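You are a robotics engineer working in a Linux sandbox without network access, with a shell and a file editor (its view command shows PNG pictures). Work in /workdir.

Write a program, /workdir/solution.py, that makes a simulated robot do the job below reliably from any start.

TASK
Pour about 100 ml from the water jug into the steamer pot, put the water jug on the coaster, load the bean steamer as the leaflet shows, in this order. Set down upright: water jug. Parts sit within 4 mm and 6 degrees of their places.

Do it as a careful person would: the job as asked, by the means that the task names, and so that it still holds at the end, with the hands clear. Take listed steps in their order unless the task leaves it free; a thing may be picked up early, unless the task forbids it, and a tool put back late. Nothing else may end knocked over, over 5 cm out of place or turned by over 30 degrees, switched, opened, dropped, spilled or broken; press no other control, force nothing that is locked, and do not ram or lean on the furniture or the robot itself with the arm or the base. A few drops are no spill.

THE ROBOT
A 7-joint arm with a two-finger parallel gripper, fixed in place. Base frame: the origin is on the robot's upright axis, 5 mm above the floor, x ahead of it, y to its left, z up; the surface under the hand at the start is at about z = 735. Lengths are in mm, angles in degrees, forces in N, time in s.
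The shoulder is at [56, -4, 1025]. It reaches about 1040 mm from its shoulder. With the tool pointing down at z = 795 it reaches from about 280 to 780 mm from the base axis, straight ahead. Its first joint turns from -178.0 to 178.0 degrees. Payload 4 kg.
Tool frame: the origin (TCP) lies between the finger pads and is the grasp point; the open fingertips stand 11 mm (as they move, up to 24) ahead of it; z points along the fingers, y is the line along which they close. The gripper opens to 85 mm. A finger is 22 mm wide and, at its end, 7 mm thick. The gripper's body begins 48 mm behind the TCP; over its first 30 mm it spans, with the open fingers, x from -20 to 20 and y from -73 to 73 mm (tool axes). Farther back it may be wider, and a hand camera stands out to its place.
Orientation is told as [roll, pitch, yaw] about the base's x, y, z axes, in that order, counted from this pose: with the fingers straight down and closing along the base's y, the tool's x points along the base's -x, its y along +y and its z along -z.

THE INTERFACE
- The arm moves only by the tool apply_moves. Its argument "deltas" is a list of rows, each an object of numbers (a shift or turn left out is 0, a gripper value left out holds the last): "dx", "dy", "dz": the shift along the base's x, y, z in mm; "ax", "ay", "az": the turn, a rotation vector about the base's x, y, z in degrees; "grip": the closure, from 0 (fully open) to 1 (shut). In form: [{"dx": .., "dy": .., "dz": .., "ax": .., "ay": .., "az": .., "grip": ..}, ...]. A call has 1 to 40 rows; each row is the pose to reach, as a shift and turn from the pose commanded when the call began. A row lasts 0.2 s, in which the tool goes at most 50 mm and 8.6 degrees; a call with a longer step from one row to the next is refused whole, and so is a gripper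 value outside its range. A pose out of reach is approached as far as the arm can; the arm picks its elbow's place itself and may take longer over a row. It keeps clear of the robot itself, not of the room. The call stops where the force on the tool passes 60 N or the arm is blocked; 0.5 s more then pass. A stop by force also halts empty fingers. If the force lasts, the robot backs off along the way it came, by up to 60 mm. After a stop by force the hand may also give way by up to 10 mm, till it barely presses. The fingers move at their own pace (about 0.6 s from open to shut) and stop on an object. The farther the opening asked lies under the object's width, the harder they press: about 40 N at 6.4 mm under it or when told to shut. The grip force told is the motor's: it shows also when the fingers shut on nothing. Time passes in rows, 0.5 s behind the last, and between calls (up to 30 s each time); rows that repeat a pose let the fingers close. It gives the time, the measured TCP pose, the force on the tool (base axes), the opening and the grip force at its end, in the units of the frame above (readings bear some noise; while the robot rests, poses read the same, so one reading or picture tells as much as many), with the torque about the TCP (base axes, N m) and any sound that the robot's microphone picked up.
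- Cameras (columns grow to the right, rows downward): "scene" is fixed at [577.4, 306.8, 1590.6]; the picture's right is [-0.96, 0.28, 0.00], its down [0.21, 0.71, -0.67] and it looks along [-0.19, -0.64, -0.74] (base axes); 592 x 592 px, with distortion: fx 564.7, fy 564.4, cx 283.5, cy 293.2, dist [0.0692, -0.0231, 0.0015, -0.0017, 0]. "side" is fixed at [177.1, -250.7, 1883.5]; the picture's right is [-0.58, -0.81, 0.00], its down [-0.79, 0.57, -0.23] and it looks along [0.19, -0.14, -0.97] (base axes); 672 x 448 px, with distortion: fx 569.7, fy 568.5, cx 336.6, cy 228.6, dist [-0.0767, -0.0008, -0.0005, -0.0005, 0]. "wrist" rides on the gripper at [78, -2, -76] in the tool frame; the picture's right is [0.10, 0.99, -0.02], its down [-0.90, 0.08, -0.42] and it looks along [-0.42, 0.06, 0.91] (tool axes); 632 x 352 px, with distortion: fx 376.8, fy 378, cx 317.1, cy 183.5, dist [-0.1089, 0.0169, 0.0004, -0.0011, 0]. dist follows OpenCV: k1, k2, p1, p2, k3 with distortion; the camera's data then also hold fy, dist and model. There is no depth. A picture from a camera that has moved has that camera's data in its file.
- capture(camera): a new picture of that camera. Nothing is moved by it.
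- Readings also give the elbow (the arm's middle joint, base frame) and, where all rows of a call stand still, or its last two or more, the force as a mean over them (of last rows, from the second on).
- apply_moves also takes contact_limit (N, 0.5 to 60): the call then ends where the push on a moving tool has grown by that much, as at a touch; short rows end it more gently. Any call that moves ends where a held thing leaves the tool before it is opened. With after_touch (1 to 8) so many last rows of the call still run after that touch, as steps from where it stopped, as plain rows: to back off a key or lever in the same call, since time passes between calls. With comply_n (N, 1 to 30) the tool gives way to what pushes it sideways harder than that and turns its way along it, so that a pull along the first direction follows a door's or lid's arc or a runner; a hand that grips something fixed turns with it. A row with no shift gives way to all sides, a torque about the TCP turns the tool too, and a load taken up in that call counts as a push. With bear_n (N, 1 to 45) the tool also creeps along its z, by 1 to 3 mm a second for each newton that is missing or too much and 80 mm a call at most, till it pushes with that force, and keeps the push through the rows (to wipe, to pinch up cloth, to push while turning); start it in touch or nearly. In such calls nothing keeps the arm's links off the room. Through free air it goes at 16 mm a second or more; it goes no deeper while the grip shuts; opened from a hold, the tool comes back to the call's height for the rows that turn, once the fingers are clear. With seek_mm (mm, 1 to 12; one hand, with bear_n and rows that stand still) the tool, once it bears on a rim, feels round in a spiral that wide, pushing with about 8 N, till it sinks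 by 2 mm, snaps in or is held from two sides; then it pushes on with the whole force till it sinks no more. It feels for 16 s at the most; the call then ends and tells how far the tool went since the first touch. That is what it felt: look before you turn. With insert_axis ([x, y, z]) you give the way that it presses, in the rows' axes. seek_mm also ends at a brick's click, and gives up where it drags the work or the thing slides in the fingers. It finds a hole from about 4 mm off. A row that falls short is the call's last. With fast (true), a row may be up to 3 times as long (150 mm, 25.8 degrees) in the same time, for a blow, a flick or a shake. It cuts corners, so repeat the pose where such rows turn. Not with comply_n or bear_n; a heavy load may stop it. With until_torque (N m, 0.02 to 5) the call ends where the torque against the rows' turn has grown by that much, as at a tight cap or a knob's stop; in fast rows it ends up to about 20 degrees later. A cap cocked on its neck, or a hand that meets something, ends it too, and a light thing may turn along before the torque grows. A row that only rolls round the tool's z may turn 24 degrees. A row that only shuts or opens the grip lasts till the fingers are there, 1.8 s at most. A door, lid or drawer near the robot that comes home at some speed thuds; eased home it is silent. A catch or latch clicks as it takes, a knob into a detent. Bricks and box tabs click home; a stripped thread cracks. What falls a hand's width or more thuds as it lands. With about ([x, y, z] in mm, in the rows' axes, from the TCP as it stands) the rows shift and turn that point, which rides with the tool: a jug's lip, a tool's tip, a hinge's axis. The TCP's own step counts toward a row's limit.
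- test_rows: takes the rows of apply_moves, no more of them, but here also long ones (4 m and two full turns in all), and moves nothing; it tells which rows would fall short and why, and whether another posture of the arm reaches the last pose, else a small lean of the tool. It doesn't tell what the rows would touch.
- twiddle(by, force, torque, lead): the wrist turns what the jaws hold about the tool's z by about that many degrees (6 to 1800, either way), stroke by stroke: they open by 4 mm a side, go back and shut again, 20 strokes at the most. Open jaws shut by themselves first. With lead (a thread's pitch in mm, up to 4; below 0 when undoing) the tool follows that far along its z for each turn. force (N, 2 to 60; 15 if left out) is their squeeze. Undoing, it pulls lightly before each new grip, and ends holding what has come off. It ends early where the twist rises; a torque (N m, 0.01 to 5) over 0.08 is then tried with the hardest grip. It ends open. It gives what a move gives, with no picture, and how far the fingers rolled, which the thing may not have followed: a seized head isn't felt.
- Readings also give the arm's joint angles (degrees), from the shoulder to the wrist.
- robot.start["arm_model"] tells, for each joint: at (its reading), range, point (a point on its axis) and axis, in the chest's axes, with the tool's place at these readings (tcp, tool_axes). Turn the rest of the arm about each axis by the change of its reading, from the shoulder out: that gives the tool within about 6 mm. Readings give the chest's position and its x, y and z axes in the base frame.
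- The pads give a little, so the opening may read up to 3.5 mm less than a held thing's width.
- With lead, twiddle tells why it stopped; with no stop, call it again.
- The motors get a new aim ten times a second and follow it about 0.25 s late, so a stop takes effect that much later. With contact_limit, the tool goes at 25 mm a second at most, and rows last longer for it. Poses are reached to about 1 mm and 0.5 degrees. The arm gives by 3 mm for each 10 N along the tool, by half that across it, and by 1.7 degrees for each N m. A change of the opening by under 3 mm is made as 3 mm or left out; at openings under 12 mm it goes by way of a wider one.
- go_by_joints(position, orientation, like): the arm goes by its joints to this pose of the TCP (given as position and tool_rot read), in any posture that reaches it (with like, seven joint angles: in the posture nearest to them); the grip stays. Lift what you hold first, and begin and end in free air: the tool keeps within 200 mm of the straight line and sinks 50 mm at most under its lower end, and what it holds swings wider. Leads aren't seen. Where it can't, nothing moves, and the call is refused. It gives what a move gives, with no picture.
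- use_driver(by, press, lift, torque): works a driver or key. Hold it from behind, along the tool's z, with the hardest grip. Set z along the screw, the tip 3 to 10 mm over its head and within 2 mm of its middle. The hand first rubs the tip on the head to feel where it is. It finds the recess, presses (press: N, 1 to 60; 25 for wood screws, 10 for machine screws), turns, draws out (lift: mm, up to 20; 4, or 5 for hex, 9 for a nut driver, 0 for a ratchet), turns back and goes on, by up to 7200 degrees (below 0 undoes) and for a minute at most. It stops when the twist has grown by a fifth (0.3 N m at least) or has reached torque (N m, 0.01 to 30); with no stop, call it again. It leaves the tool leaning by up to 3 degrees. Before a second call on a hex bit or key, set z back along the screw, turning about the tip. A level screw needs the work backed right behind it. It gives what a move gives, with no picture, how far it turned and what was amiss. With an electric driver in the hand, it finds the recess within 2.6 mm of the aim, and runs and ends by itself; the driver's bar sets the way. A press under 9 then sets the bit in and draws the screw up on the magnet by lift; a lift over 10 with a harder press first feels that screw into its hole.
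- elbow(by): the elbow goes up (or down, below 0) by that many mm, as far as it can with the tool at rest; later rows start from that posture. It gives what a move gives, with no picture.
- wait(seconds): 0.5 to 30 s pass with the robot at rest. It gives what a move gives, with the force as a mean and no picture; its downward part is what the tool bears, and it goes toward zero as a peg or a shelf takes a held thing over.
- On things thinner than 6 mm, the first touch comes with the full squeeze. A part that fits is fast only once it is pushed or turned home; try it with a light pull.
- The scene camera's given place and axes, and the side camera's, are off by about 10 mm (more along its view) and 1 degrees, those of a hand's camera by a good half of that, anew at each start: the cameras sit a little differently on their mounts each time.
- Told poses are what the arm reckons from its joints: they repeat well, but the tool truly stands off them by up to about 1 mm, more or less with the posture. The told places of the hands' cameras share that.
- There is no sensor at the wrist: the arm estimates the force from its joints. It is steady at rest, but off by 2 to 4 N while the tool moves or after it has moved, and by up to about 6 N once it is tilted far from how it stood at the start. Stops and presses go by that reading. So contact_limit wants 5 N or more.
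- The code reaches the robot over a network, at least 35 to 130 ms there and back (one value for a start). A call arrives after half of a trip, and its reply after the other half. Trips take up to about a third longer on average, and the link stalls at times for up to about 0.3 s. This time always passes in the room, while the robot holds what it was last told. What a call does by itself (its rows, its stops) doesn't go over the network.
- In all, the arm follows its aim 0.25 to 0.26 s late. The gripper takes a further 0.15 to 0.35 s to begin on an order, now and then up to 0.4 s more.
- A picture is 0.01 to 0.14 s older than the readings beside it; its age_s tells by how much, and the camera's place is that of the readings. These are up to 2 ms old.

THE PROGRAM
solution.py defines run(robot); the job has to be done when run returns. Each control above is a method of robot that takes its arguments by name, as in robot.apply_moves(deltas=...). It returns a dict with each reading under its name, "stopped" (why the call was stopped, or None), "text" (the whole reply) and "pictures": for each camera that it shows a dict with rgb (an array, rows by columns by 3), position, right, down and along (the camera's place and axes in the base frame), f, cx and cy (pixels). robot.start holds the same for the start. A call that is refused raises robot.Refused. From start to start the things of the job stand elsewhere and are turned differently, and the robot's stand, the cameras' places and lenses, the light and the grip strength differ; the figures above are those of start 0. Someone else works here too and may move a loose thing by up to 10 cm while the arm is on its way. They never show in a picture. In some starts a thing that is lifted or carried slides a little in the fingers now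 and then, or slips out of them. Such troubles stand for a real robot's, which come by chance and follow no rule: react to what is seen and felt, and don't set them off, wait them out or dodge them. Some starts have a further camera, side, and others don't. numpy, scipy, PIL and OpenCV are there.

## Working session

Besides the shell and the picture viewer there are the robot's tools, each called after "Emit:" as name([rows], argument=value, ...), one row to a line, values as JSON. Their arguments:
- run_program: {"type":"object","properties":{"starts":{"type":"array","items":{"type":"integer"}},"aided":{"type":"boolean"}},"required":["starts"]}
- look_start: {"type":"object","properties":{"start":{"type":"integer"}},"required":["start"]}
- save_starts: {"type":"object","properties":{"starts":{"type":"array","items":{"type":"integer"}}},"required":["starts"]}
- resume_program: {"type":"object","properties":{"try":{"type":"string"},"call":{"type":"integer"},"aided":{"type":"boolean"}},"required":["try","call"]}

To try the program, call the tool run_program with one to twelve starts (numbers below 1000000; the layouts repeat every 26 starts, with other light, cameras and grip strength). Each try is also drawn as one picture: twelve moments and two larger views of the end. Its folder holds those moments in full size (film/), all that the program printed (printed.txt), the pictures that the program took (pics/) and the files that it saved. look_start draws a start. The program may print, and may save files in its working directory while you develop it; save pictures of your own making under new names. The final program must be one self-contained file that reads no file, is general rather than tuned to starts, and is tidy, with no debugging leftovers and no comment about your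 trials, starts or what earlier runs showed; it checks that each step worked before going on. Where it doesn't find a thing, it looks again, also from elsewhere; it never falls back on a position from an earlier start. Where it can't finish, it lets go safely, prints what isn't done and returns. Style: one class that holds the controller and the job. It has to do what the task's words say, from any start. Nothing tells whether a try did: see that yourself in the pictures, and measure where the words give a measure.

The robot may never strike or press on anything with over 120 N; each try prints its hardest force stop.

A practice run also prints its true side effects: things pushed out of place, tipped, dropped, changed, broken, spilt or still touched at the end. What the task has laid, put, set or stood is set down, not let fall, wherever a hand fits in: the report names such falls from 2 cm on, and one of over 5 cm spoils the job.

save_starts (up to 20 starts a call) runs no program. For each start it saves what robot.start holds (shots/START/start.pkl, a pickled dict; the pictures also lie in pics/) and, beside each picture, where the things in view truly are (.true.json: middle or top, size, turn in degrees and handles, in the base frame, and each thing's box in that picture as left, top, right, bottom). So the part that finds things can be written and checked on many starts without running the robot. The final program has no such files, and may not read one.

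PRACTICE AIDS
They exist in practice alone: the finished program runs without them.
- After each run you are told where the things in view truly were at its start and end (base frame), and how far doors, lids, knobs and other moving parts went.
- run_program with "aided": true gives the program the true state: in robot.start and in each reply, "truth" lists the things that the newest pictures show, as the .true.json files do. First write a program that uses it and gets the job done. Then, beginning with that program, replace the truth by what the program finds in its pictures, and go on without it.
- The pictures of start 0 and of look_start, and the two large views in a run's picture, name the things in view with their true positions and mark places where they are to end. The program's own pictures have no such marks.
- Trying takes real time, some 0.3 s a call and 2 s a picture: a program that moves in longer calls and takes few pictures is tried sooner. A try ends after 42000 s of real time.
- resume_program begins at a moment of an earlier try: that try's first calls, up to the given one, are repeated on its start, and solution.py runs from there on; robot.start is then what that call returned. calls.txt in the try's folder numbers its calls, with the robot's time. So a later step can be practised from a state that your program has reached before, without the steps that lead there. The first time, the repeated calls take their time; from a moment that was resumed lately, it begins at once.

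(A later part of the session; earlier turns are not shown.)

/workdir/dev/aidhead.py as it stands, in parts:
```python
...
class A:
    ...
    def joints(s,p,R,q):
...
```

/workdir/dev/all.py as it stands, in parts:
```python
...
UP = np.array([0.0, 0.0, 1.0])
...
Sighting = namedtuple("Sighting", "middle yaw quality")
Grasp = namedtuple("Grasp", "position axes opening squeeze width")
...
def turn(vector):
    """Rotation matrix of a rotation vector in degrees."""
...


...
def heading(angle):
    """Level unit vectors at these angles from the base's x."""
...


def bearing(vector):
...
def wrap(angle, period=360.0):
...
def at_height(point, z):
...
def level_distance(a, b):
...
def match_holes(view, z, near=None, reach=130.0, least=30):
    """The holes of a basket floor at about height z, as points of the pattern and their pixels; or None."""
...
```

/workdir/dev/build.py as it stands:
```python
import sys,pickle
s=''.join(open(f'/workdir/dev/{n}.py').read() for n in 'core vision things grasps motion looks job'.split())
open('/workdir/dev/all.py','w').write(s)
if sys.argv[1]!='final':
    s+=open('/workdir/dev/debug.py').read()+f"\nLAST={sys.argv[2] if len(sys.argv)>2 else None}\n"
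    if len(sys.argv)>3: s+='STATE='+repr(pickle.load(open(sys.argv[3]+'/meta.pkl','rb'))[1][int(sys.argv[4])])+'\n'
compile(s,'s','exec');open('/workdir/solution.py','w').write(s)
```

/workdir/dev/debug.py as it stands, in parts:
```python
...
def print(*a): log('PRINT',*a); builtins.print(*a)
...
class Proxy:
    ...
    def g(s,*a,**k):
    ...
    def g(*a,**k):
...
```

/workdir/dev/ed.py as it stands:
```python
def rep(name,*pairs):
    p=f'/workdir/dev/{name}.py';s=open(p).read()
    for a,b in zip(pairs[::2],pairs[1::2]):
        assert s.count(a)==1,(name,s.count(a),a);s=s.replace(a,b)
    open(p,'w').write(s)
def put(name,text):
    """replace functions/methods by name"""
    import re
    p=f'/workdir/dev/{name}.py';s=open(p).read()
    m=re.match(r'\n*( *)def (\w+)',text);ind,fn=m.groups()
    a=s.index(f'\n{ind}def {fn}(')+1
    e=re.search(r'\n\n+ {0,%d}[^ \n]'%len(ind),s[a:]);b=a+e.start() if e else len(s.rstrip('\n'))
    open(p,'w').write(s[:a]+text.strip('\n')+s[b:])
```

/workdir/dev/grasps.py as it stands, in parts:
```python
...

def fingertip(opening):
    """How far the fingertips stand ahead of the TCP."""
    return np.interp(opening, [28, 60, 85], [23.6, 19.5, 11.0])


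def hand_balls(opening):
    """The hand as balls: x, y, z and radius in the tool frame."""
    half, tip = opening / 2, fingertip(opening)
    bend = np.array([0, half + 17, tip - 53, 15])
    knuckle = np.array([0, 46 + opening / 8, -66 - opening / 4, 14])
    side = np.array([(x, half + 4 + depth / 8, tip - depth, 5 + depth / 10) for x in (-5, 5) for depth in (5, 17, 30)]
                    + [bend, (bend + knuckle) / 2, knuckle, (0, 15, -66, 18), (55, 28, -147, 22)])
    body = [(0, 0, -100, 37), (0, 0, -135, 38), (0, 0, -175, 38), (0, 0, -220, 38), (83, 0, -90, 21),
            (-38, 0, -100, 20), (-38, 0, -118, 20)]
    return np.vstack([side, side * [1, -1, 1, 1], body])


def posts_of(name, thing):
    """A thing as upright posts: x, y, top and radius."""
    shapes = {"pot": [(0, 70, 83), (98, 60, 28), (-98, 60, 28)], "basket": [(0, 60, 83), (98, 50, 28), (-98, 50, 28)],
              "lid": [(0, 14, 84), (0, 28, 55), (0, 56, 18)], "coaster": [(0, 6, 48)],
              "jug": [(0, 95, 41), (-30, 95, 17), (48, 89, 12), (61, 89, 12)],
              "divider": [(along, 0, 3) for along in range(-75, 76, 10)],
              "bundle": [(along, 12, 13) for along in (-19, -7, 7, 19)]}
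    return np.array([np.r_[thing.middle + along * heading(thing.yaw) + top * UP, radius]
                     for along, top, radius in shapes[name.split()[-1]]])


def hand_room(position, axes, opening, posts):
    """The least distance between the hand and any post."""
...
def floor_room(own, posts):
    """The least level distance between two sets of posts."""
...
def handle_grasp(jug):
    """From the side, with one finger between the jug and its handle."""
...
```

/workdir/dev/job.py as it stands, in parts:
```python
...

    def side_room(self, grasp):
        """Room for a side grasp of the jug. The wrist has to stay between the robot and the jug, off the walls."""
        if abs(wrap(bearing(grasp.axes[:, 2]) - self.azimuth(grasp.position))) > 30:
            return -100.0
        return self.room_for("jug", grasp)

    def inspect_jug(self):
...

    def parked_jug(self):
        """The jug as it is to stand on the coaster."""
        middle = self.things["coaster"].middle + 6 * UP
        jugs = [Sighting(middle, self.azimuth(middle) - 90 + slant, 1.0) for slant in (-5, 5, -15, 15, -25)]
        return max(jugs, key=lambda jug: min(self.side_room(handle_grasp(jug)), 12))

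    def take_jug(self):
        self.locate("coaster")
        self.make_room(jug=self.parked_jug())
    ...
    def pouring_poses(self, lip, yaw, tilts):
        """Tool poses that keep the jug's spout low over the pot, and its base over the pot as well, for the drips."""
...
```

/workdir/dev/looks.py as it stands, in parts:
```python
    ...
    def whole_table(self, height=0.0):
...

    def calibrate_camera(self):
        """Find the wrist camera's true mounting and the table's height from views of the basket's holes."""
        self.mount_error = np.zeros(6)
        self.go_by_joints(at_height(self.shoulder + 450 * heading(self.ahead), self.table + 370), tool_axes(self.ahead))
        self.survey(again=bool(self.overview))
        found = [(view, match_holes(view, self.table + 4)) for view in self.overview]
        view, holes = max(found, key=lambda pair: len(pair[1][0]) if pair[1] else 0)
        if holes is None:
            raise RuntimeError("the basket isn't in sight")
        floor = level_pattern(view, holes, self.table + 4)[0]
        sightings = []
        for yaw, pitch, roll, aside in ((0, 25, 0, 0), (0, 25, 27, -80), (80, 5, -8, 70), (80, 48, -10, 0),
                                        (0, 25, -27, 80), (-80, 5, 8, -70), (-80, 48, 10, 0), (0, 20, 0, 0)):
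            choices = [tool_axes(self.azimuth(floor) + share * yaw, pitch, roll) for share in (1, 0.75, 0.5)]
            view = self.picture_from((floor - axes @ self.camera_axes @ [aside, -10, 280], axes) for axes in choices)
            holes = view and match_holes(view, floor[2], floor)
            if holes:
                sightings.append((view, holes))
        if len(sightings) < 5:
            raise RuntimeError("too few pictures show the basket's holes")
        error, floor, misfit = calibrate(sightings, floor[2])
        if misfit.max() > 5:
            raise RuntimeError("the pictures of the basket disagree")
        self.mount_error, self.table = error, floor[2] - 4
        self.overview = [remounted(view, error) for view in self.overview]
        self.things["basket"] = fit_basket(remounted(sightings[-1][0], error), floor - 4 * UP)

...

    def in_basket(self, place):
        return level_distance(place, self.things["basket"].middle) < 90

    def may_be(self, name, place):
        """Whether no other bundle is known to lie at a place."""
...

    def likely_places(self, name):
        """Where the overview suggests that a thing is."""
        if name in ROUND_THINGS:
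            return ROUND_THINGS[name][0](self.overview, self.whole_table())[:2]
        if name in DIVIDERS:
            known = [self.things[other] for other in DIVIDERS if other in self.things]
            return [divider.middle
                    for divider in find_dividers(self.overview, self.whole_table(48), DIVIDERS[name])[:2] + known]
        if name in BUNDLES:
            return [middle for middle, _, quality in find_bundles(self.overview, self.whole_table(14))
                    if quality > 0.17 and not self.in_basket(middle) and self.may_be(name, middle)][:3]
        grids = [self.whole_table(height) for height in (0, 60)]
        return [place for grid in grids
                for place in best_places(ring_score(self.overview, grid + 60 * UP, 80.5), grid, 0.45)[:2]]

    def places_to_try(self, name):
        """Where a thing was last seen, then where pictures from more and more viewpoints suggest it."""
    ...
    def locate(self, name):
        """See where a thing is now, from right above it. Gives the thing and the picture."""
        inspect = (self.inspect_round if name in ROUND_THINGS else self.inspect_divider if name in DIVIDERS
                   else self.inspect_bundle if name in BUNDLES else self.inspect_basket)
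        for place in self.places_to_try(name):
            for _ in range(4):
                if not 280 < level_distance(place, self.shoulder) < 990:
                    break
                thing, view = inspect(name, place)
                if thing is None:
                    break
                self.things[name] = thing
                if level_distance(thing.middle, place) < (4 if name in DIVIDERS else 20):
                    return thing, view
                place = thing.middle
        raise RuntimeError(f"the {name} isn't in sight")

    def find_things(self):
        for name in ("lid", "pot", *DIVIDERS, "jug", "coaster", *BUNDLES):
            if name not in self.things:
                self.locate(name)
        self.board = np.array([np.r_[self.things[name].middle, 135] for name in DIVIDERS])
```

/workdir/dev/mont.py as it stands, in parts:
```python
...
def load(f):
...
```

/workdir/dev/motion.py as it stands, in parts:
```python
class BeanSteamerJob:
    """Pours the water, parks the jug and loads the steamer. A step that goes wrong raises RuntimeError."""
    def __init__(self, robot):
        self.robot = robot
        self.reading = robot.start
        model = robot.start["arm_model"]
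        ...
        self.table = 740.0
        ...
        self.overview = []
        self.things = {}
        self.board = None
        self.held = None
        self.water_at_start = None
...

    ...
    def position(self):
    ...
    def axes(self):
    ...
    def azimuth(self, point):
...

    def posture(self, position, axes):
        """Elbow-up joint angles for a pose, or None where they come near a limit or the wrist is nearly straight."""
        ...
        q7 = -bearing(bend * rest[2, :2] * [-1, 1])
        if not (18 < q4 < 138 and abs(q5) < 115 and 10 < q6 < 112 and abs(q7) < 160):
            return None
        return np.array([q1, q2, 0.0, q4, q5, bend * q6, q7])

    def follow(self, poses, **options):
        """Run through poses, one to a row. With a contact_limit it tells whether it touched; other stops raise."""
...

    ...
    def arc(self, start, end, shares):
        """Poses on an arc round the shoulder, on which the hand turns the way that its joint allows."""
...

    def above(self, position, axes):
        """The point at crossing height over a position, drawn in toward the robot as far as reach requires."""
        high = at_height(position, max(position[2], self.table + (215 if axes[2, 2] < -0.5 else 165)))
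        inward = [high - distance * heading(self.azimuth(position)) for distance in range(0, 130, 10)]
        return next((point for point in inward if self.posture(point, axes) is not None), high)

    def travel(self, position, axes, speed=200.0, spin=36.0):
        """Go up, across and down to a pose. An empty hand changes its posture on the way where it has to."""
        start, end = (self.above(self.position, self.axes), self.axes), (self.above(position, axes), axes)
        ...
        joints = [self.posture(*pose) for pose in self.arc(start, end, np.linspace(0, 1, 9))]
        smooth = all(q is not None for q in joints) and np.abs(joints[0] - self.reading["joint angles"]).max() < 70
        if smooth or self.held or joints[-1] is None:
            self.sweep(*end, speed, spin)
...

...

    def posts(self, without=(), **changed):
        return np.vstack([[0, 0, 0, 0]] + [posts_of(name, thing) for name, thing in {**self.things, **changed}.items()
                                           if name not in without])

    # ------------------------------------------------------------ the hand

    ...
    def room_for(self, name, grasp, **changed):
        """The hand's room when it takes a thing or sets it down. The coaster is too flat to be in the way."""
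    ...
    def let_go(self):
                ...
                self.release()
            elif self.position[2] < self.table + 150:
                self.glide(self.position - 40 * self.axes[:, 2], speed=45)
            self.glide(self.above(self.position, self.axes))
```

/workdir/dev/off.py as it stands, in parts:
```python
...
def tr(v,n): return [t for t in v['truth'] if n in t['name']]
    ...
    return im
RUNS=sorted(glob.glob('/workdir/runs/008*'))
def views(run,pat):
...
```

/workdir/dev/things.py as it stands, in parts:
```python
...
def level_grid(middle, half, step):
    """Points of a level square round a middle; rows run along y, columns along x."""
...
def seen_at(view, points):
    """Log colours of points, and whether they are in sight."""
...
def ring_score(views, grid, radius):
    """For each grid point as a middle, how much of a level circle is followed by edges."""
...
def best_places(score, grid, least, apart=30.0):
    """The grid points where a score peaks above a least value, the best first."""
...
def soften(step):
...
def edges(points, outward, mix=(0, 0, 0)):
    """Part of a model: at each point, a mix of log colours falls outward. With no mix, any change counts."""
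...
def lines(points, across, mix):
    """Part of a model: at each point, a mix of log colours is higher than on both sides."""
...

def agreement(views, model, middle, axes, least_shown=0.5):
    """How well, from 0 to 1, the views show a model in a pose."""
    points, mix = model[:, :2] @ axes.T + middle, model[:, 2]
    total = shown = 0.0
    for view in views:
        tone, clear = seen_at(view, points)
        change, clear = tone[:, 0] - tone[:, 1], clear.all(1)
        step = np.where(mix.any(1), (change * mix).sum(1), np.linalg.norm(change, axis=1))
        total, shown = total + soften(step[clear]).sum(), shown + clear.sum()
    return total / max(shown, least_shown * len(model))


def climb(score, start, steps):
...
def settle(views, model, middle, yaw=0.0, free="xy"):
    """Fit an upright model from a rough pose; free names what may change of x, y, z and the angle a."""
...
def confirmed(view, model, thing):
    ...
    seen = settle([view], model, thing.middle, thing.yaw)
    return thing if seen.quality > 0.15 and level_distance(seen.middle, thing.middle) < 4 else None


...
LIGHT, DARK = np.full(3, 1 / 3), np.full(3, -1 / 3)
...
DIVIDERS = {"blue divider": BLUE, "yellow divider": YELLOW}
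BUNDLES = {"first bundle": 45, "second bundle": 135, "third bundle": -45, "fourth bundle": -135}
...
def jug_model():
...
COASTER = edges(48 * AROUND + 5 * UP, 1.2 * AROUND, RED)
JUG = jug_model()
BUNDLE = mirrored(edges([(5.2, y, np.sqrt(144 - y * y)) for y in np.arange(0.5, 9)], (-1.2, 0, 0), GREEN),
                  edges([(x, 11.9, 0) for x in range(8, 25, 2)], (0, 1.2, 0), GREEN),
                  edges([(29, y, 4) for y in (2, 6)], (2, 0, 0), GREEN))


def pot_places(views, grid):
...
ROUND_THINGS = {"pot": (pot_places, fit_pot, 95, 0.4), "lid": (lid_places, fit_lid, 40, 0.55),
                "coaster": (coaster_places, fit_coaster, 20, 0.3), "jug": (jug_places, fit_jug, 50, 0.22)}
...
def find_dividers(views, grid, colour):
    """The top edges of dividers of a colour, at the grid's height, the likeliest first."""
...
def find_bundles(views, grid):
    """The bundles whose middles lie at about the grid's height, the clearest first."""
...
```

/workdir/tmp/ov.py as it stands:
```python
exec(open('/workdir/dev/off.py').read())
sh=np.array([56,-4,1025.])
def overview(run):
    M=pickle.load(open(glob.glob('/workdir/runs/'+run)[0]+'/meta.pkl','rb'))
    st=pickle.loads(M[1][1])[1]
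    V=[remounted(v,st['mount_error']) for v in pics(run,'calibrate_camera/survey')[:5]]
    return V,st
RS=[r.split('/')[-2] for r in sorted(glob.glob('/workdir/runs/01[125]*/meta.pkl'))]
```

View /workdir/tmp/a.png

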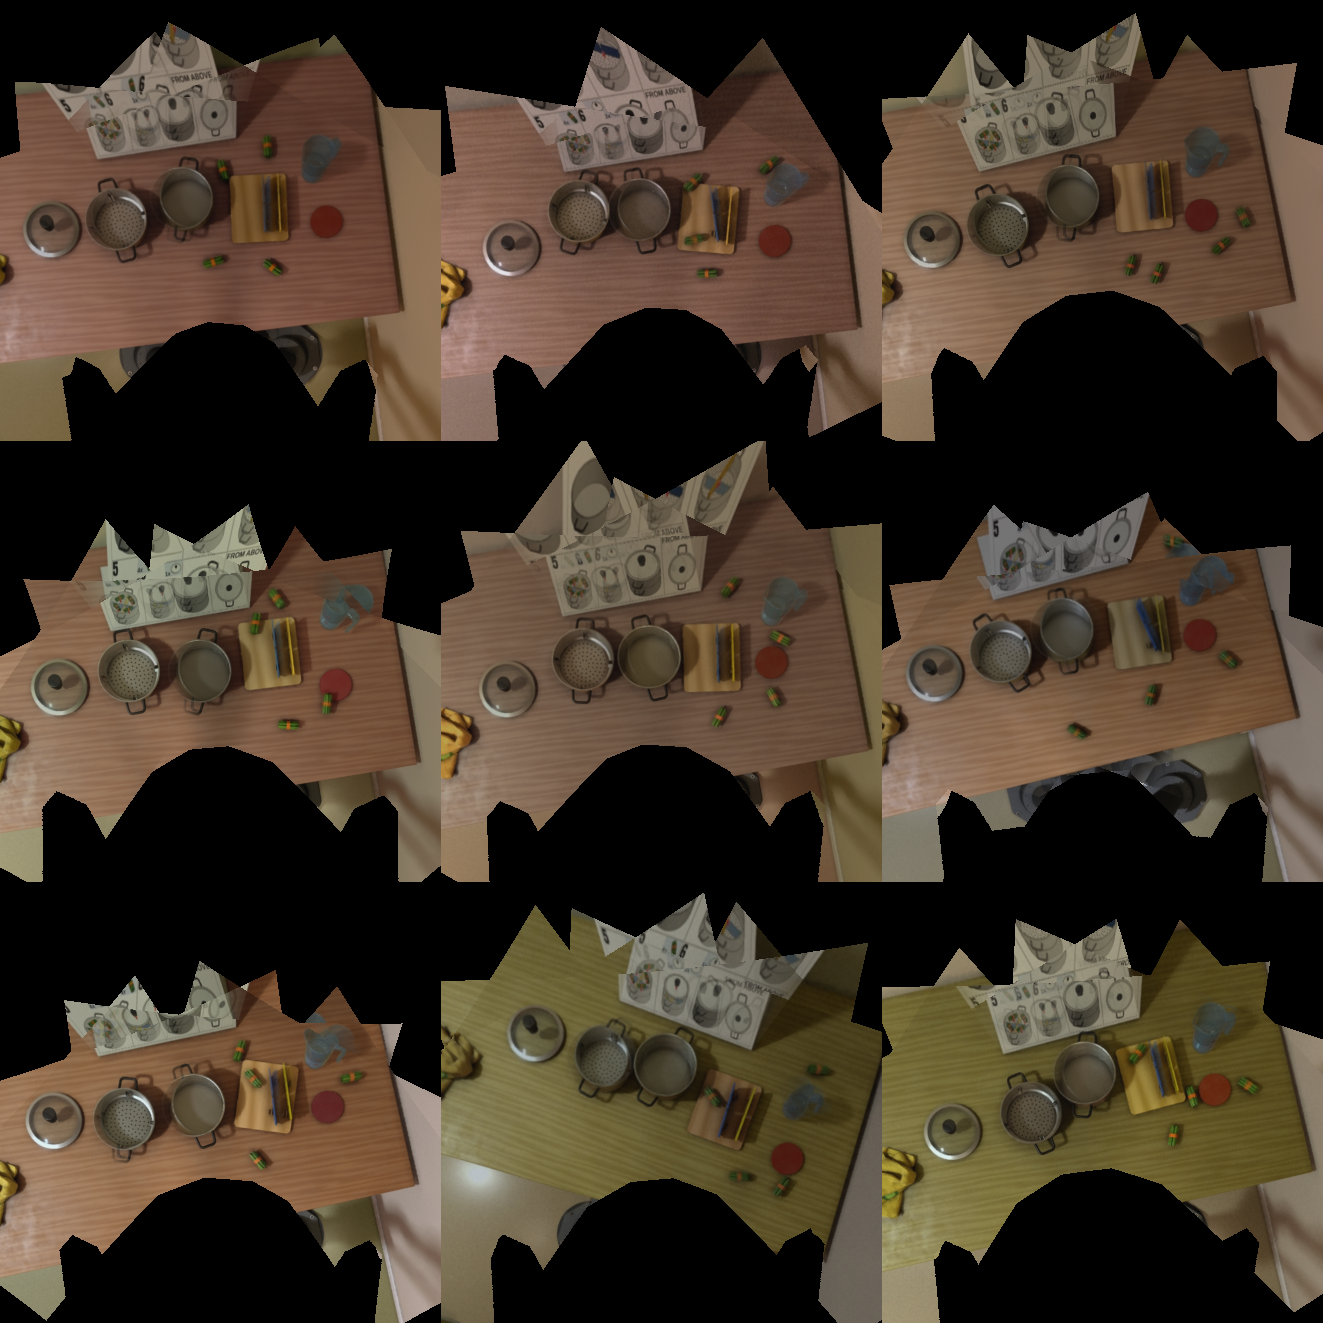

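```bash
cd /workdir; cat > tmp/e.py <<'E'
exec(open('/workdir/dev/ed.py').read())
put('things','''
def agreement(views, model, middle, axes, least_shown=0.5):
    """How well, from 0 to 1, the views show a model in a pose; there may be many middles."""
    points, mix = model[:, :2] @ axes.T + np.asarray(middle)[..., None, None, :], model[:, 2]
    total = shown = 0.0
    for view in views:
        tone, clear = seen_at(view, points)
        change, clear = tone[..., 0, :] - tone[..., 1, :], clear.all(-1)
        step = np.where(mix.any(1), (change * mix).sum(-1), np.linalg.norm(change, axis=-1))
        total, shown = total + (soften(step) * clear).sum(-1), shown + clear.sum(-1)
    return total / np.maximum(shown, least_shown * len(model))
''')
rep('things','''    return thing if seen.quality > 0.15 and level_distance(seen.middle, thing.middle) < 4 else None
''','''    return thing if seen.quality > 0.15 and level_distance(seen.middle, thing.middle) < 8 else None


def search(views, model, middles, yaws):
    """Fit a coarse upright model from the best of many middles and yaws."""
    scores = np.array([agreement(views, model, middles, turn([0, 0, yaw])) for yaw in yaws])
    row, column = np.unravel_index(scores.argmax(), scores.shape)
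    return settle(views, model, middles[column], yaws[row], "xya")
''','''JUG = jug_model()
''','''JUG = jug_model()
WALL = lines([(0, y, 0) for y in range(-180, 181, 20)], (14, 0, 0), DARK)
LEAFLET = np.vstack([edges([(0, y, 0) for y in range(-195, 196, 30)], (-10, 0, 0), (-1, 0, 1))]
                    + [edges([(0.6 * z, side * 210, z) for z in range(15, 120, 20)], (0, side * 10, 0), (-1, 0, 1))
                       for side in (1, -1)])
''')
rep('motion','''        smooth = all(q is not None for q in joints) and np.abs(joints[0] - self.reading["joint angles"]).max() < 70
''','''        smooth = (all(q is not None for q in joints)
                  and np.abs(np.diff([self.reading["joint angles"]] + joints, axis=0)).max() < 70)
''')
E
python3 tmp/e.py; cat > tmp/t.py <<'E'
exec(open('/workdir/tmp/ov.py').read())
import time
for r in RS[4:]:
    V,st=overview(r); a=st['ahead']; z=st['table']
    L=[t for v in V for t in tr(v,'leaf')][0]; t0=time.time()
    lf=search(V,LEAFLET,level_grid(at_height(st['things']['basket'][0]+200*heading(a-35),z),240,15).reshape(-1,3),a+np.arange(-40,41,4)); t1=time.time()
    w=search(V,WALL,at_height(sh+480*heading(a),z)+np.arange(200,900,4)[:,None]*heading(a-90),a-90+np.arange(-40,40,1.5))
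    d=turn([0,0,-L['yaw']-90])@(lf.middle-L['centre'])
    print(r,d[:2],f"dyaw {lf.yaw-L['yaw']-90:.1f} (rel {lf.yaw-a:.0f}) q {lf.quality:.2f} | wall {w.yaw-L['yaw']:.1f} q {w.quality:.2f} from leaf {(w.middle-L['centre'])@heading(w.yaw):.0f} from sh {(w.middle-sh)@heading(w.yaw):.0f}",
      'beans',min(round((w.middle-t['centre'])@heading(w.yaw)) for v in V for t in tr(v,'bundle')),'jug',min(round((w.middle-t['centre'])@heading(w.yaw)) for v in V for t in tr(v,'jug')),f'{t1-t0:.1f} {time.time()-t1:.1f}')
E
python3 tmp/t.py
```

```text
Traceback (most recent call last):
  File "/workdir/tmp/t.py", line 5, in <module>
    L=[t for v in V for t in tr(v,'leaf')][0]; t0=time.time()
      ~~~~~~~~~~~~~~~~~~~~~~~~~~~~~~~~~~~~^^^
IndexError: list index out of range
```

```bash
cd /workdir; sed -i "s|L=\[t for v in V for t in tr(v,'leaf')\]\[0\]|L=[t for m in pickle.load(open('runs/'+r+'/meta.pkl','rb'))[0] for t in m['truth'] if 'leaf' in t['name']][0]|" tmp/t.py; python3 tmp/t.py
```

```text
012_start15 [-97.21   3.51] dyaw -1.4 (rel 7) q 0.60 | wall -1.2 q 0.69 from leaf 637 from sh 574 beans 337 jug 201 1.0 0.5
012_start26 [-94.13   4.82] dyaw -1.4 (rel 10) q 0.70 | wall 0.5 q 0.67 from leaf 613 from sh 696 beans 151 jug 213 0.9 0.5
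012_start27 [-100.73    2.5 ] dyaw 0.7 (rel 10) q 0.53 | wall -2.2 q 0.80 from leaf 616 from sh 615 beans 213 jug 193 0.9 0.5
012_start28 [-98.44   5.  ] dyaw -0.3 (rel 14) q 0.65 | wall -0.5 q 0.58 from leaf 590 from sh 663 beans 163 jug 212 0.8 0.5
012_start30 [-88.32   3.07] dyaw -0.8 (rel 14) q 0.56 | wall -3.4 q 0.70 from leaf 639 from sh 622 beans 102 jug 195 0.8 0.5
012_start31 [-94.66   7.2 ] dyaw -1.1 (rel 18) q 0.60 | wall -2.2 q 0.57 from leaf 621 from sh 687 beans 123 jug 210 0.8 0.5
012_start32 [-95.71   6.78] dyaw -1.6 (rel 8) q 0.62 | wall -0.7 q 0.75 from leaf 635 from sh 625 beans 242 jug 183 0.9 0.5
012_start34 [-94.33  -4.32] dyaw 1.1 (rel -17) q 0.74 | wall -0.8 q 0.80 from leaf 598 from sh 443 beans 251 jug 211 0.7 0.5
012_start35 [-92.12   3.53] dyaw -1.6 (rel 9) q 0.46 | wall 0.0 q 0.65 from leaf 624 from sh 667 beans 209 jug 207 0.7 0.4
012_start36 [-99.26  -4.56] dyaw -0.4 (rel -17) q 0.67 | wall 4.0 q 0.79 from leaf 648 from sh 503 beans 232 jug 223 0.7 0.5
015_start28 [-98.72   4.09] dyaw -0.0 (rel 15) q 0.65 | wall -0.6 q 0.57 from leaf 591 from sh 662 beans 163 jug 212 0.8 0.5
015_start29 [-94.06   5.33] dyaw -1.2 (rel 12) q 0.63 | wall -0.0 q 0.77 from leaf 584 from sh 614 beans 67 jug 190 0.7 0.5
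015_start33 [-97.15  -1.76] dyaw 0.5 (rel 12) q 0.68 | wall 0.7 q 0.70 from leaf 635 from sh 638 beans 125 jug 203 0.8 0.4
015_start34 [-97.68  -3.32] dyaw -0.1 (rel -18) q 0.74 | wall -1.0 q 0.80 from leaf 599 from sh 441 beans 251 jug 211 0.7 0.5
015_start37 [-94.44  -0.78] dyaw 0.5 (rel -20) q 0.70 | wall 4.1 q 0.78 from leaf 587 from sh 443 beans 180 jug 203 0.7 0.5
015_start39 [-96.12   2.37] dyaw -0.2 (rel 1) q 0.62 | wall 5.8 q 0.60 from leaf 658 from sh 698 beans 352 jug 228 0.8 0.5
015_start40 [-93.51   2.13] dyaw -1.6 (rel 13) q 0.67 | wall -1.9 q 0.60 from leaf 621 from sh 694 beans 139 jug 226 0.8 0.5
015_start53 [-93.16   2.72] dyaw -0.7 (rel 13) q 0.71 | wall -2.2 q 0.76 from leaf 617 from sh 617 beans 214 jug 195 0.7 0.5
015_start58 [-96.65   5.73] dyaw -1.3 (rel 10) q 0.70 | wall -0.1 q 0.74 from leaf 630 from sh 628 beans 242 jug 181 0.7 0.5
015_start62 [-97.35  -1.1 ] dyaw -0.3 (rel -11) q 0.71 | wall 3.9 q 0.75 from leaf 650 from sh 503 beans 236 jug 225 0.7 0.4
```

```bash
cd /workdir; cat > tmp/e.py <<'E'
exec(open('/workdir/dev/ed.py').read())
rep('things','(0.6 * z, side * 210, z)','(0.55 * z, side * 210, z)')
rep('grasps','''(0, 0, -220, 38), (83, 0, -90, 21),
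            (-38, 0, -100, 20), (-38, 0, -118, 20)]''','''(0, 0, -220, 38), (0, 0, -265, 42),
            (0, 0, -310, 60), (83, 0, -90, 21), (-38, 0, -100, 20), (-38, 0, -118, 20)]''',
'''def fingertip(opening):''','''SHAPES = {"pot": [(0, 0, 70, 83), (98, 0, 60, 28), (-98, 0, 60, 28)],
          "basket": [(0, 0, 60, 83), (98, 0, 50, 28), (-98, 0, 50, 28)],
          "lid": [(0, 0, 14, 84), (0, 0, 28, 55), (0, 0, 56, 18)],
          "coaster": [(0, 0, 6, 48)],
          "jug": [(0, 0, 95, 41), (-30, 0, 95, 17), (48, 0, 89, 12), (61, 0, 89, 12)],
          "divider": [(x, 0, 0, 3) for x in range(-75, 76, 10)],
          "bundle": [(x, 0, 12, 13) for x in (-19, -7, 7, 19)],
          "leaflet": [(z / 2 + 8, y, z, 20) for z in range(25, 266, 30) for y in range(-195, 196, 30)],
          "wall": [(20000, 0, 2000, 20003)]}


def fingertip(opening):''')
put('grasps','''
def posts_of(name, thing):
    """A thing as upright posts: x, y, top and radius."""
    shape = np.array(SHAPES[name.split()[-1]], float)
    return np.column_stack([shape[:, :3] @ turn([0, 0, thing.yaw]).T + thing.middle, shape[:, 3]])
''')
put('motion','''
    def above(self, position, axes):
        """The point at crossing height over a position, drawn in as far as reach and room to turn the hand require."""
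        high = at_height(position, max(position[2], self.table + (215 if axes[2, 2] < -0.5 else 165)))
        inward = [high - distance * heading(self.azimuth(position)) for distance in range(0, 170, 10)]
        return next((point for point in inward
                     if self.posture(point, axes) is not None and hand_room(point, axes, 85.0, self.fixtures) > 60), high)
''')
put('motion','''
    def posts(self, without=(), **changed):
        return np.vstack([self.fixtures] + [posts_of(name, thing) for name, thing in {**self.things, **changed}.items()
                                            if name not in without])
''')
rep('motion','''        self.things = {}
''','''        self.things = {}
        self.fixtures = np.zeros((1, 4))
''','''            elif self.position[2] < self.table + 150:
''','''            else:
''')
rep('looks','''    def calibrate_camera(self):''','''    def find_fixtures(self):
        """Note the wall beside the table and the leaflet on it, which the hand has to stay clear of."""
        middle, aside = at_height(self.shoulder + 480 * heading(self.ahead), self.table), self.ahead - 90
        across = middle + np.arange(200, 900, 4)[:, None] * heading(aside)
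        behind = level_grid(middle + 260 * heading(self.ahead), 300, 15).reshape(-1, 3)
        found = {"wall": search(self.overview, WALL, across, aside + np.arange(-40, 41, 1.5)),
                 "leaflet": search(self.overview, LEAFLET, behind, self.ahead + np.arange(-40, 41, 4))}
        self.fixtures = np.vstack([np.zeros(4)] + [posts_of(*item) for item in found.items() if item[1].quality > 0.3])

    def calibrate_camera(self):''','''        found = [(view, match_holes(''','''        self.find_fixtures()
        found = [(view, match_holes(''','''        for name in ("lid", "pot", *DIV''','''        self.find_fixtures()
        for name in ("lid", "pot", *DIV''',
'''                if not 280 < level_distance(place, self.shoulder) < 990:
                    break
                thing, view = inspect(name, place)
                if thing is None:
''','''                thing, view = inspect(name, place)
                if thing is None or not self.on_table(thing.middle):
''')
put('looks','''
    def likely_places(self, name):
        """Where the overview suggests that a thing is."""
        if name in ROUND_THINGS:
            places = ROUND_THINGS[name][0](self.overview, self.whole_table())
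        elif name in DIVIDERS:
            places = [seen.middle for seen in find_dividers(self.overview, self.whole_table(48), DIVIDERS[name])]
            places[1:1] = [self.things[other].middle for other in DIVIDERS if other in self.things]
        elif name in BUNDLES:
            places = [middle for middle, _, quality in find_bundles(self.overview, self.whole_table(14))
                      if quality > 0.17 and not self.in_basket(middle) and self.may_be(name, middle)]
        else:
            places = [place for grid in map(self.whole_table, (0, 60))
                      for place in best_places(ring_score(self.overview, grid + 60 * UP, 80.5), grid, 0.45)[:2]]
        return list(filter(self.on_table, places))[:4]
''')
rep('looks','''    def in_basket(self, place):''','''    def on_table(self, place):
        """Whether a place is within reach, and neither behind the leaflet nor in the wall."""
        way = np.column_stack([np.linspace(self.shoulder, place, 40), np.zeros(40)])
        return 280 < level_distance(place, self.shoulder) < 990 and floor_room(way, self.fixtures) > 0

    def in_basket(self, place):''')
put('job','''
    def side_room(self, grasp):
        """Room for a side grasp of the jug. The wrist has to stay on the side away from the wall."""
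        slant = wrap(bearing(grasp.axes[:, 2]) - self.azimuth(grasp.position))
        return self.room_for("jug", grasp) if -60 < slant < 30 else -100.0
''')
put('job','''
    def parked_jug(self):
        """The jug as it is to stand on the coaster. The nearer that is, the more the hand has to come in aslant."""
        middle = self.things["coaster"].middle + 6 * UP
        jugs = [Sighting(middle, self.azimuth(middle) - 90 + slant, 1.0)
                for slant in (-5, 5, -15, 15, -25, -35, -45, -55, -65)]
        return max(jugs, key=lambda jug: min(self.side_room(handle_grasp(jug)), 12))
''')
E
python3 tmp/e.py; cat > tmp/kin.py <<'E'
exec(open('/workdir/dev/off.py').read())
def jobfrom(run,step):
    d=pickle.loads(pickle.load(open(glob.glob('/workdir/runs/'+run)[0]+'/meta.pkl','rb'))[1][step])[1]
    j=BeanSteamerJob.__new__(BeanSteamerJob); j.fixtures=np.zeros((1,4)); j.__dict__.update(d); j.things={a:Sighting(*b) for a,b in d['things'].items()}; j.held=d['held'] and Grasp(*d['held']); return j
import inspect,textwrap
src=open('/workdir/dev/motion.py').read(); a=src.index('    def posture'); b=src.index('    def follow')
exec(textwrap.dedent(src[a:b]).replace('def posture','def raw').replace('return None','pass'))
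E
cat > tmp/t.py <<'E'
exec(open('/workdir/tmp/kin.py').read())
np.set_printoptions(precision=0)
j=jobfrom('015*34',3); self=j
def stand(name):
    known = self.things[name].middle
    axes = turn([0, 0, self.azimuth(known) - 25 - bearing(self.held.axes[:, 2])]) @ self.held.axes
    sights = [axes @ self.camera_axes @ [0.45, rise, 1] for rise in (0.15, 0.05, -0.05, -0.15)]
    stands = [known + sight * 310 / sight[2] - axes @ self.camera_place for sight in sights]
    print('   stands',[(raw(j,s,axes)[3:6],j.posture(s,axes) is not None) for s in stands])
    return next((stand for stand in stands if self.posture(stand, axes) is not None), stands[-1]),axes
j.things={k:v for k,v in j.things.items() if k in('jug','pot','coaster')}
for r in (420,460,500,540,580,700,800):
    j.things['coaster']=Sighting(at_height(j.shoulder+r*heading(-40),j.table),0,1)
    s=stand('coaster'); g=j.parked_jug(); t=handle_grasp(g)
    Q=np.array([raw(j,*p) for p in j.arc(s,(j.above(*t[:2]),t.axes),np.linspace(0,1,11))])
    print(r,'slant',g.yaw+130,round(j.side_room(t)),Q.min(0)[3:],Q.max(0)[3:],raw(j,*t[:2]))
jug=j.things['jug']; lip=j.held.axes.T@(jug.middle-46*heading(jug.yaw)+95*UP-j.held.position)
for r in (410,450,490,530,570,650,730):
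    pot=j.things['pot']=Sighting(at_height(j.shoulder+r*heading(0),j.table),0,1)
    s=stand('pot')
    c={a:sum(self.posture(*pose) is None for pose in self.pouring_poses(lip, -a, range(0, 81, 10))) for a in (20,30,40,50,60,70)}; a=min(c,key=c.get)
    Q=np.array([raw(j,*p) for p in self.pouring_poses(lip,-a,range(0,81,10))]); 
    W=np.array([raw(j,*p) for p in j.arc(s,self.pouring_poses(lip,-a,[0])[0],np.linspace(0,1,11))])
    print('pot',r,c,Q.min(0)[3:],Q.max(0)[3:],W.max(0)[3])
E
python3 tmp/t.py
```

```text
   stands [(array([ 127., -108.,  -70.]), True), (array([ 122., -115.,  -74.]), True), (array([ 115., -122.,  -78.]), False), (array([ 105., -128.,  -84.]), False)]
420 slant -55.0 184 [ 127. -108.  -70.   -4.] [ 139. -100.  -66.   14.] [  6.  63.   0. 135. -92. -64. -22.]
   stands [(array([ 125., -103.,  -69.]), True), (array([ 121., -110.,  -72.]), True), (array([ 115., -117.,  -76.]), False), (array([ 106., -124.,  -82.]), False)]
460 slant -55.0 161 [ 125. -103.  -69.    1.] [133. -97. -66.  17.] [  1.  61.   0. 130. -90. -66. -16.]
   stands [(array([122., -98., -67.]), True), (array([ 119., -105.,  -70.]), True), (array([ 113., -112.,  -74.]), True), (array([ 105., -120.,  -80.]), False)]
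500 slant -55.0 143 [122. -98. -67.   7.] [128. -94. -66.  19.] [ -3.  60.   0. 125. -88. -66.  -9.]
   stands [(array([118., -94., -66.]), True), (array([ 116., -101.,  -68.]), True), (array([ 111., -108.,  -72.]), True), (array([ 104., -116.,  -78.]), False)]
540 slant -45.0 177 [118. -94. -66.   4.] [131. -76. -64.  22.] [-10.  61.   0. 127. -70. -69. -12.]
   stands [(array([114., -91., -64.]), True), (array([112., -98., -67.]), True), (array([ 109., -105.,  -71.]), True), (array([ 103., -112.,  -76.]), True)]
580 slant 15.0 426 [114. -91. -64. -11.] [137.  45. -58.  25.] [-65.  60.   0. 124.  40. -69.  -1.]
   stands [(array([ 98., -87., -58.]), True), (array([ 98., -92., -61.]), True), (array([ 97., -97., -65.]), True), (array([  93., -104.,  -70.]), True)]
700 slant -5.0 372 [ 98. -87. -58.  -4.] [116.   3. -47.  37.] [-46.  61.   0. 113.   3. -60.  -4.]
   stands [(array([ 80., -90., -53.]), True), (array([ 81., -92., -56.]), True), (array([ 82., -96., -60.]), True), (array([  81., -101.,  -65.]), True)]
800 slant -5.0 386 [ 80. -90. -53.  -5.] [ 96.   2. -33.  50.] [-45.  64.   0.  93.   2. -43.  -4.]
   stands [(array([ 127., -109.,  -71.]), True), (array([ 122., -116.,  -74.]), False), (array([ 115., -123.,  -79.]), False), (array([ 105., -129.,  -85.]), False)]
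pot 410 {20: 9, 30: 7, 40: 5, 50: 6, 60: 7, 70: 9} [ 122. -111.  -85.  -32.] [158. -73. -67.  79.] 157.82068196390034
   stands [(array([ 125., -104.,  -69.]), True), (array([ 121., -111.,  -72.]), True), (array([ 115., -118.,  -77.]), False), (array([ 106., -125.,  -82.]), False)]
pot 450 {20: 8, 30: 6, 40: 4, 50: 3, 60: 6, 70: 9} [ 107. -115.  -91.  -10.] [143. -88. -66.  92.] 142.64207002897126
   stands [(array([123., -99., -68.]), True), (array([ 119., -106.,  -71.]), True), (array([ 114., -113.,  -75.]), True), (array([ 106., -121.,  -80.]), False)]
pot 490 {20: 7, 30: 5, 40: 3, 50: 0, 60: 5, 70: 8} [ 101. -112.  -92.   -3.] [137. -85. -66.  96.] 136.97097918451936
   stands [(array([119., -95., -66.]), True), (array([ 116., -102.,  -69.]), True), (array([ 112., -109.,  -73.]), True), (array([ 105., -117.,  -78.]), False)]
pot 530 {20: 5, 30: 3, 40: 1, 50: 0, 60: 5, 70: 8} [  94. -109.  -93.    3.] [131. -84. -65. 102.] 130.92462181067378
   stands [(array([115., -92., -64.]), True), (array([113., -98., -67.]), True), (array([ 109., -105.,  -71.]), True), (array([ 103., -113.,  -76.]), True)]
pot 570 {20: 3, 30: 1, 40: 0, 50: 0, 60: 1, 70: 8} [ 98. -98. -88.   1.] [133. -64. -63. 100.] 132.64054492138493
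   stands [(array([105., -88., -60.]), True), (array([104., -93., -63.]), True), (array([ 102., -100.,  -67.]), True), (array([  98., -107.,  -72.]), True)]
pot 650 {20: 0, 30: 0, 40: 0, 50: 0, 60: 0, 70: 6} [106. -71. -79.   1.] [127. -24. -56.  93.] 127.0421510377989
   stands [(array([ 93., -87., -56.]), True), (array([ 93., -91., -59.]), True), (array([ 93., -96., -64.]), True), (array([  90., -102.,  -69.]), True)]
pot 730 {20: 0, 30: 0, 40: 0, 50: 0, 60: 1, 70: 6} [ 90. -70. -74.   7.] [112. -27. -47. 104.] 111.85078487255475
```

```bash
cd /workdir; cat > tmp/e.py <<'E'
exec(open('/workdir/dev/ed.py').read())
rep('motion','abs(q5) < 115 and','abs(q5) < max(115, 50 + q6) and')
rep('job','(-5, 5, -15, 15, -25, -35, -45, -55, -65)','(-5, -15, -25, -35, 5, -45, -55, 15, -65)')
E
python3 tmp/e.py; python3 tmp/t.py | grep -v stands; python3 dev/build.py dev
```

```text
420 slant -55.0 184 [ 127. -108.  -70.   -4.] [ 139. -100.  -66.   14.] [  6.  63.   0. 135. -92. -64. -22.]
460 slant -55.0 161 [ 125. -103.  -69.    1.] [133. -97. -66.  17.] [  1.  61.   0. 130. -90. -66. -16.]
500 slant -55.0 143 [122. -98. -67.   7.] [128. -94. -66.  19.] [ -3.  60.   0. 125. -88. -66.  -9.]
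540 slant -45.0 177 [118. -94. -66.   4.] [131. -76. -64.  22.] [-10.  61.   0. 127. -70. -69. -12.]
580 slant -35.0 217 [114. -91. -64.   2.] [132. -57. -61.  25.] [-19.  61.   0. 128. -51. -72. -11.]
700 slant -5.0 372 [ 98. -87. -58.  -4.] [116.   3. -47.  37.] [-46.  61.   0. 113.   3. -60.  -4.]
800 slant -5.0 386 [ 80. -90. -53.  -5.] [ 96.   2. -33.  50.] [-45.  64.   0.  93.   2. -43.  -4.]
pot 410 {20: 9, 30: 7, 40: 5, 50: 3, 60: 0, 70: 3} [ 103. -126.  -95.   -5.] [ 138. -107.  -66.   93.] 137.97730266677254
pot 450 {20: 8, 30: 6, 40: 4, 50: 2, 60: 0, 70: 0} [  97. -122.  -97.    1.] [ 133. -104.  -67.   97.] 132.92157482370288
pot 490 {20: 7, 30: 5, 40: 3, 50: 0, 60: 0, 70: 0} [ 101. -112.  -92.   -3.] [137. -85. -66.  96.] 136.97097918451936
pot 530 {20: 5, 30: 3, 40: 1, 50: 0, 60: 0, 70: 0} [  94. -109.  -93.    3.] [131. -84. -65. 102.] 130.92462181067378
pot 570 {20: 3, 30: 1, 40: 0, 50: 0, 60: 0, 70: 0} [ 98. -98. -88.   1.] [133. -64. -63. 100.] 132.64054492138493
pot 650 {20: 0, 30: 0, 40: 0, 50: 0, 60: 0, 70: 1} [106. -71. -79.   1.] [127. -24. -56.  93.] 127.0421510377989
pot 730 {20: 0, 30: 0, 40: 0, 50: 0, 60: 1, 70: 3} [ 90. -70. -74.   7.] [112. -27. -47. 104.] 111.85078487255475
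```

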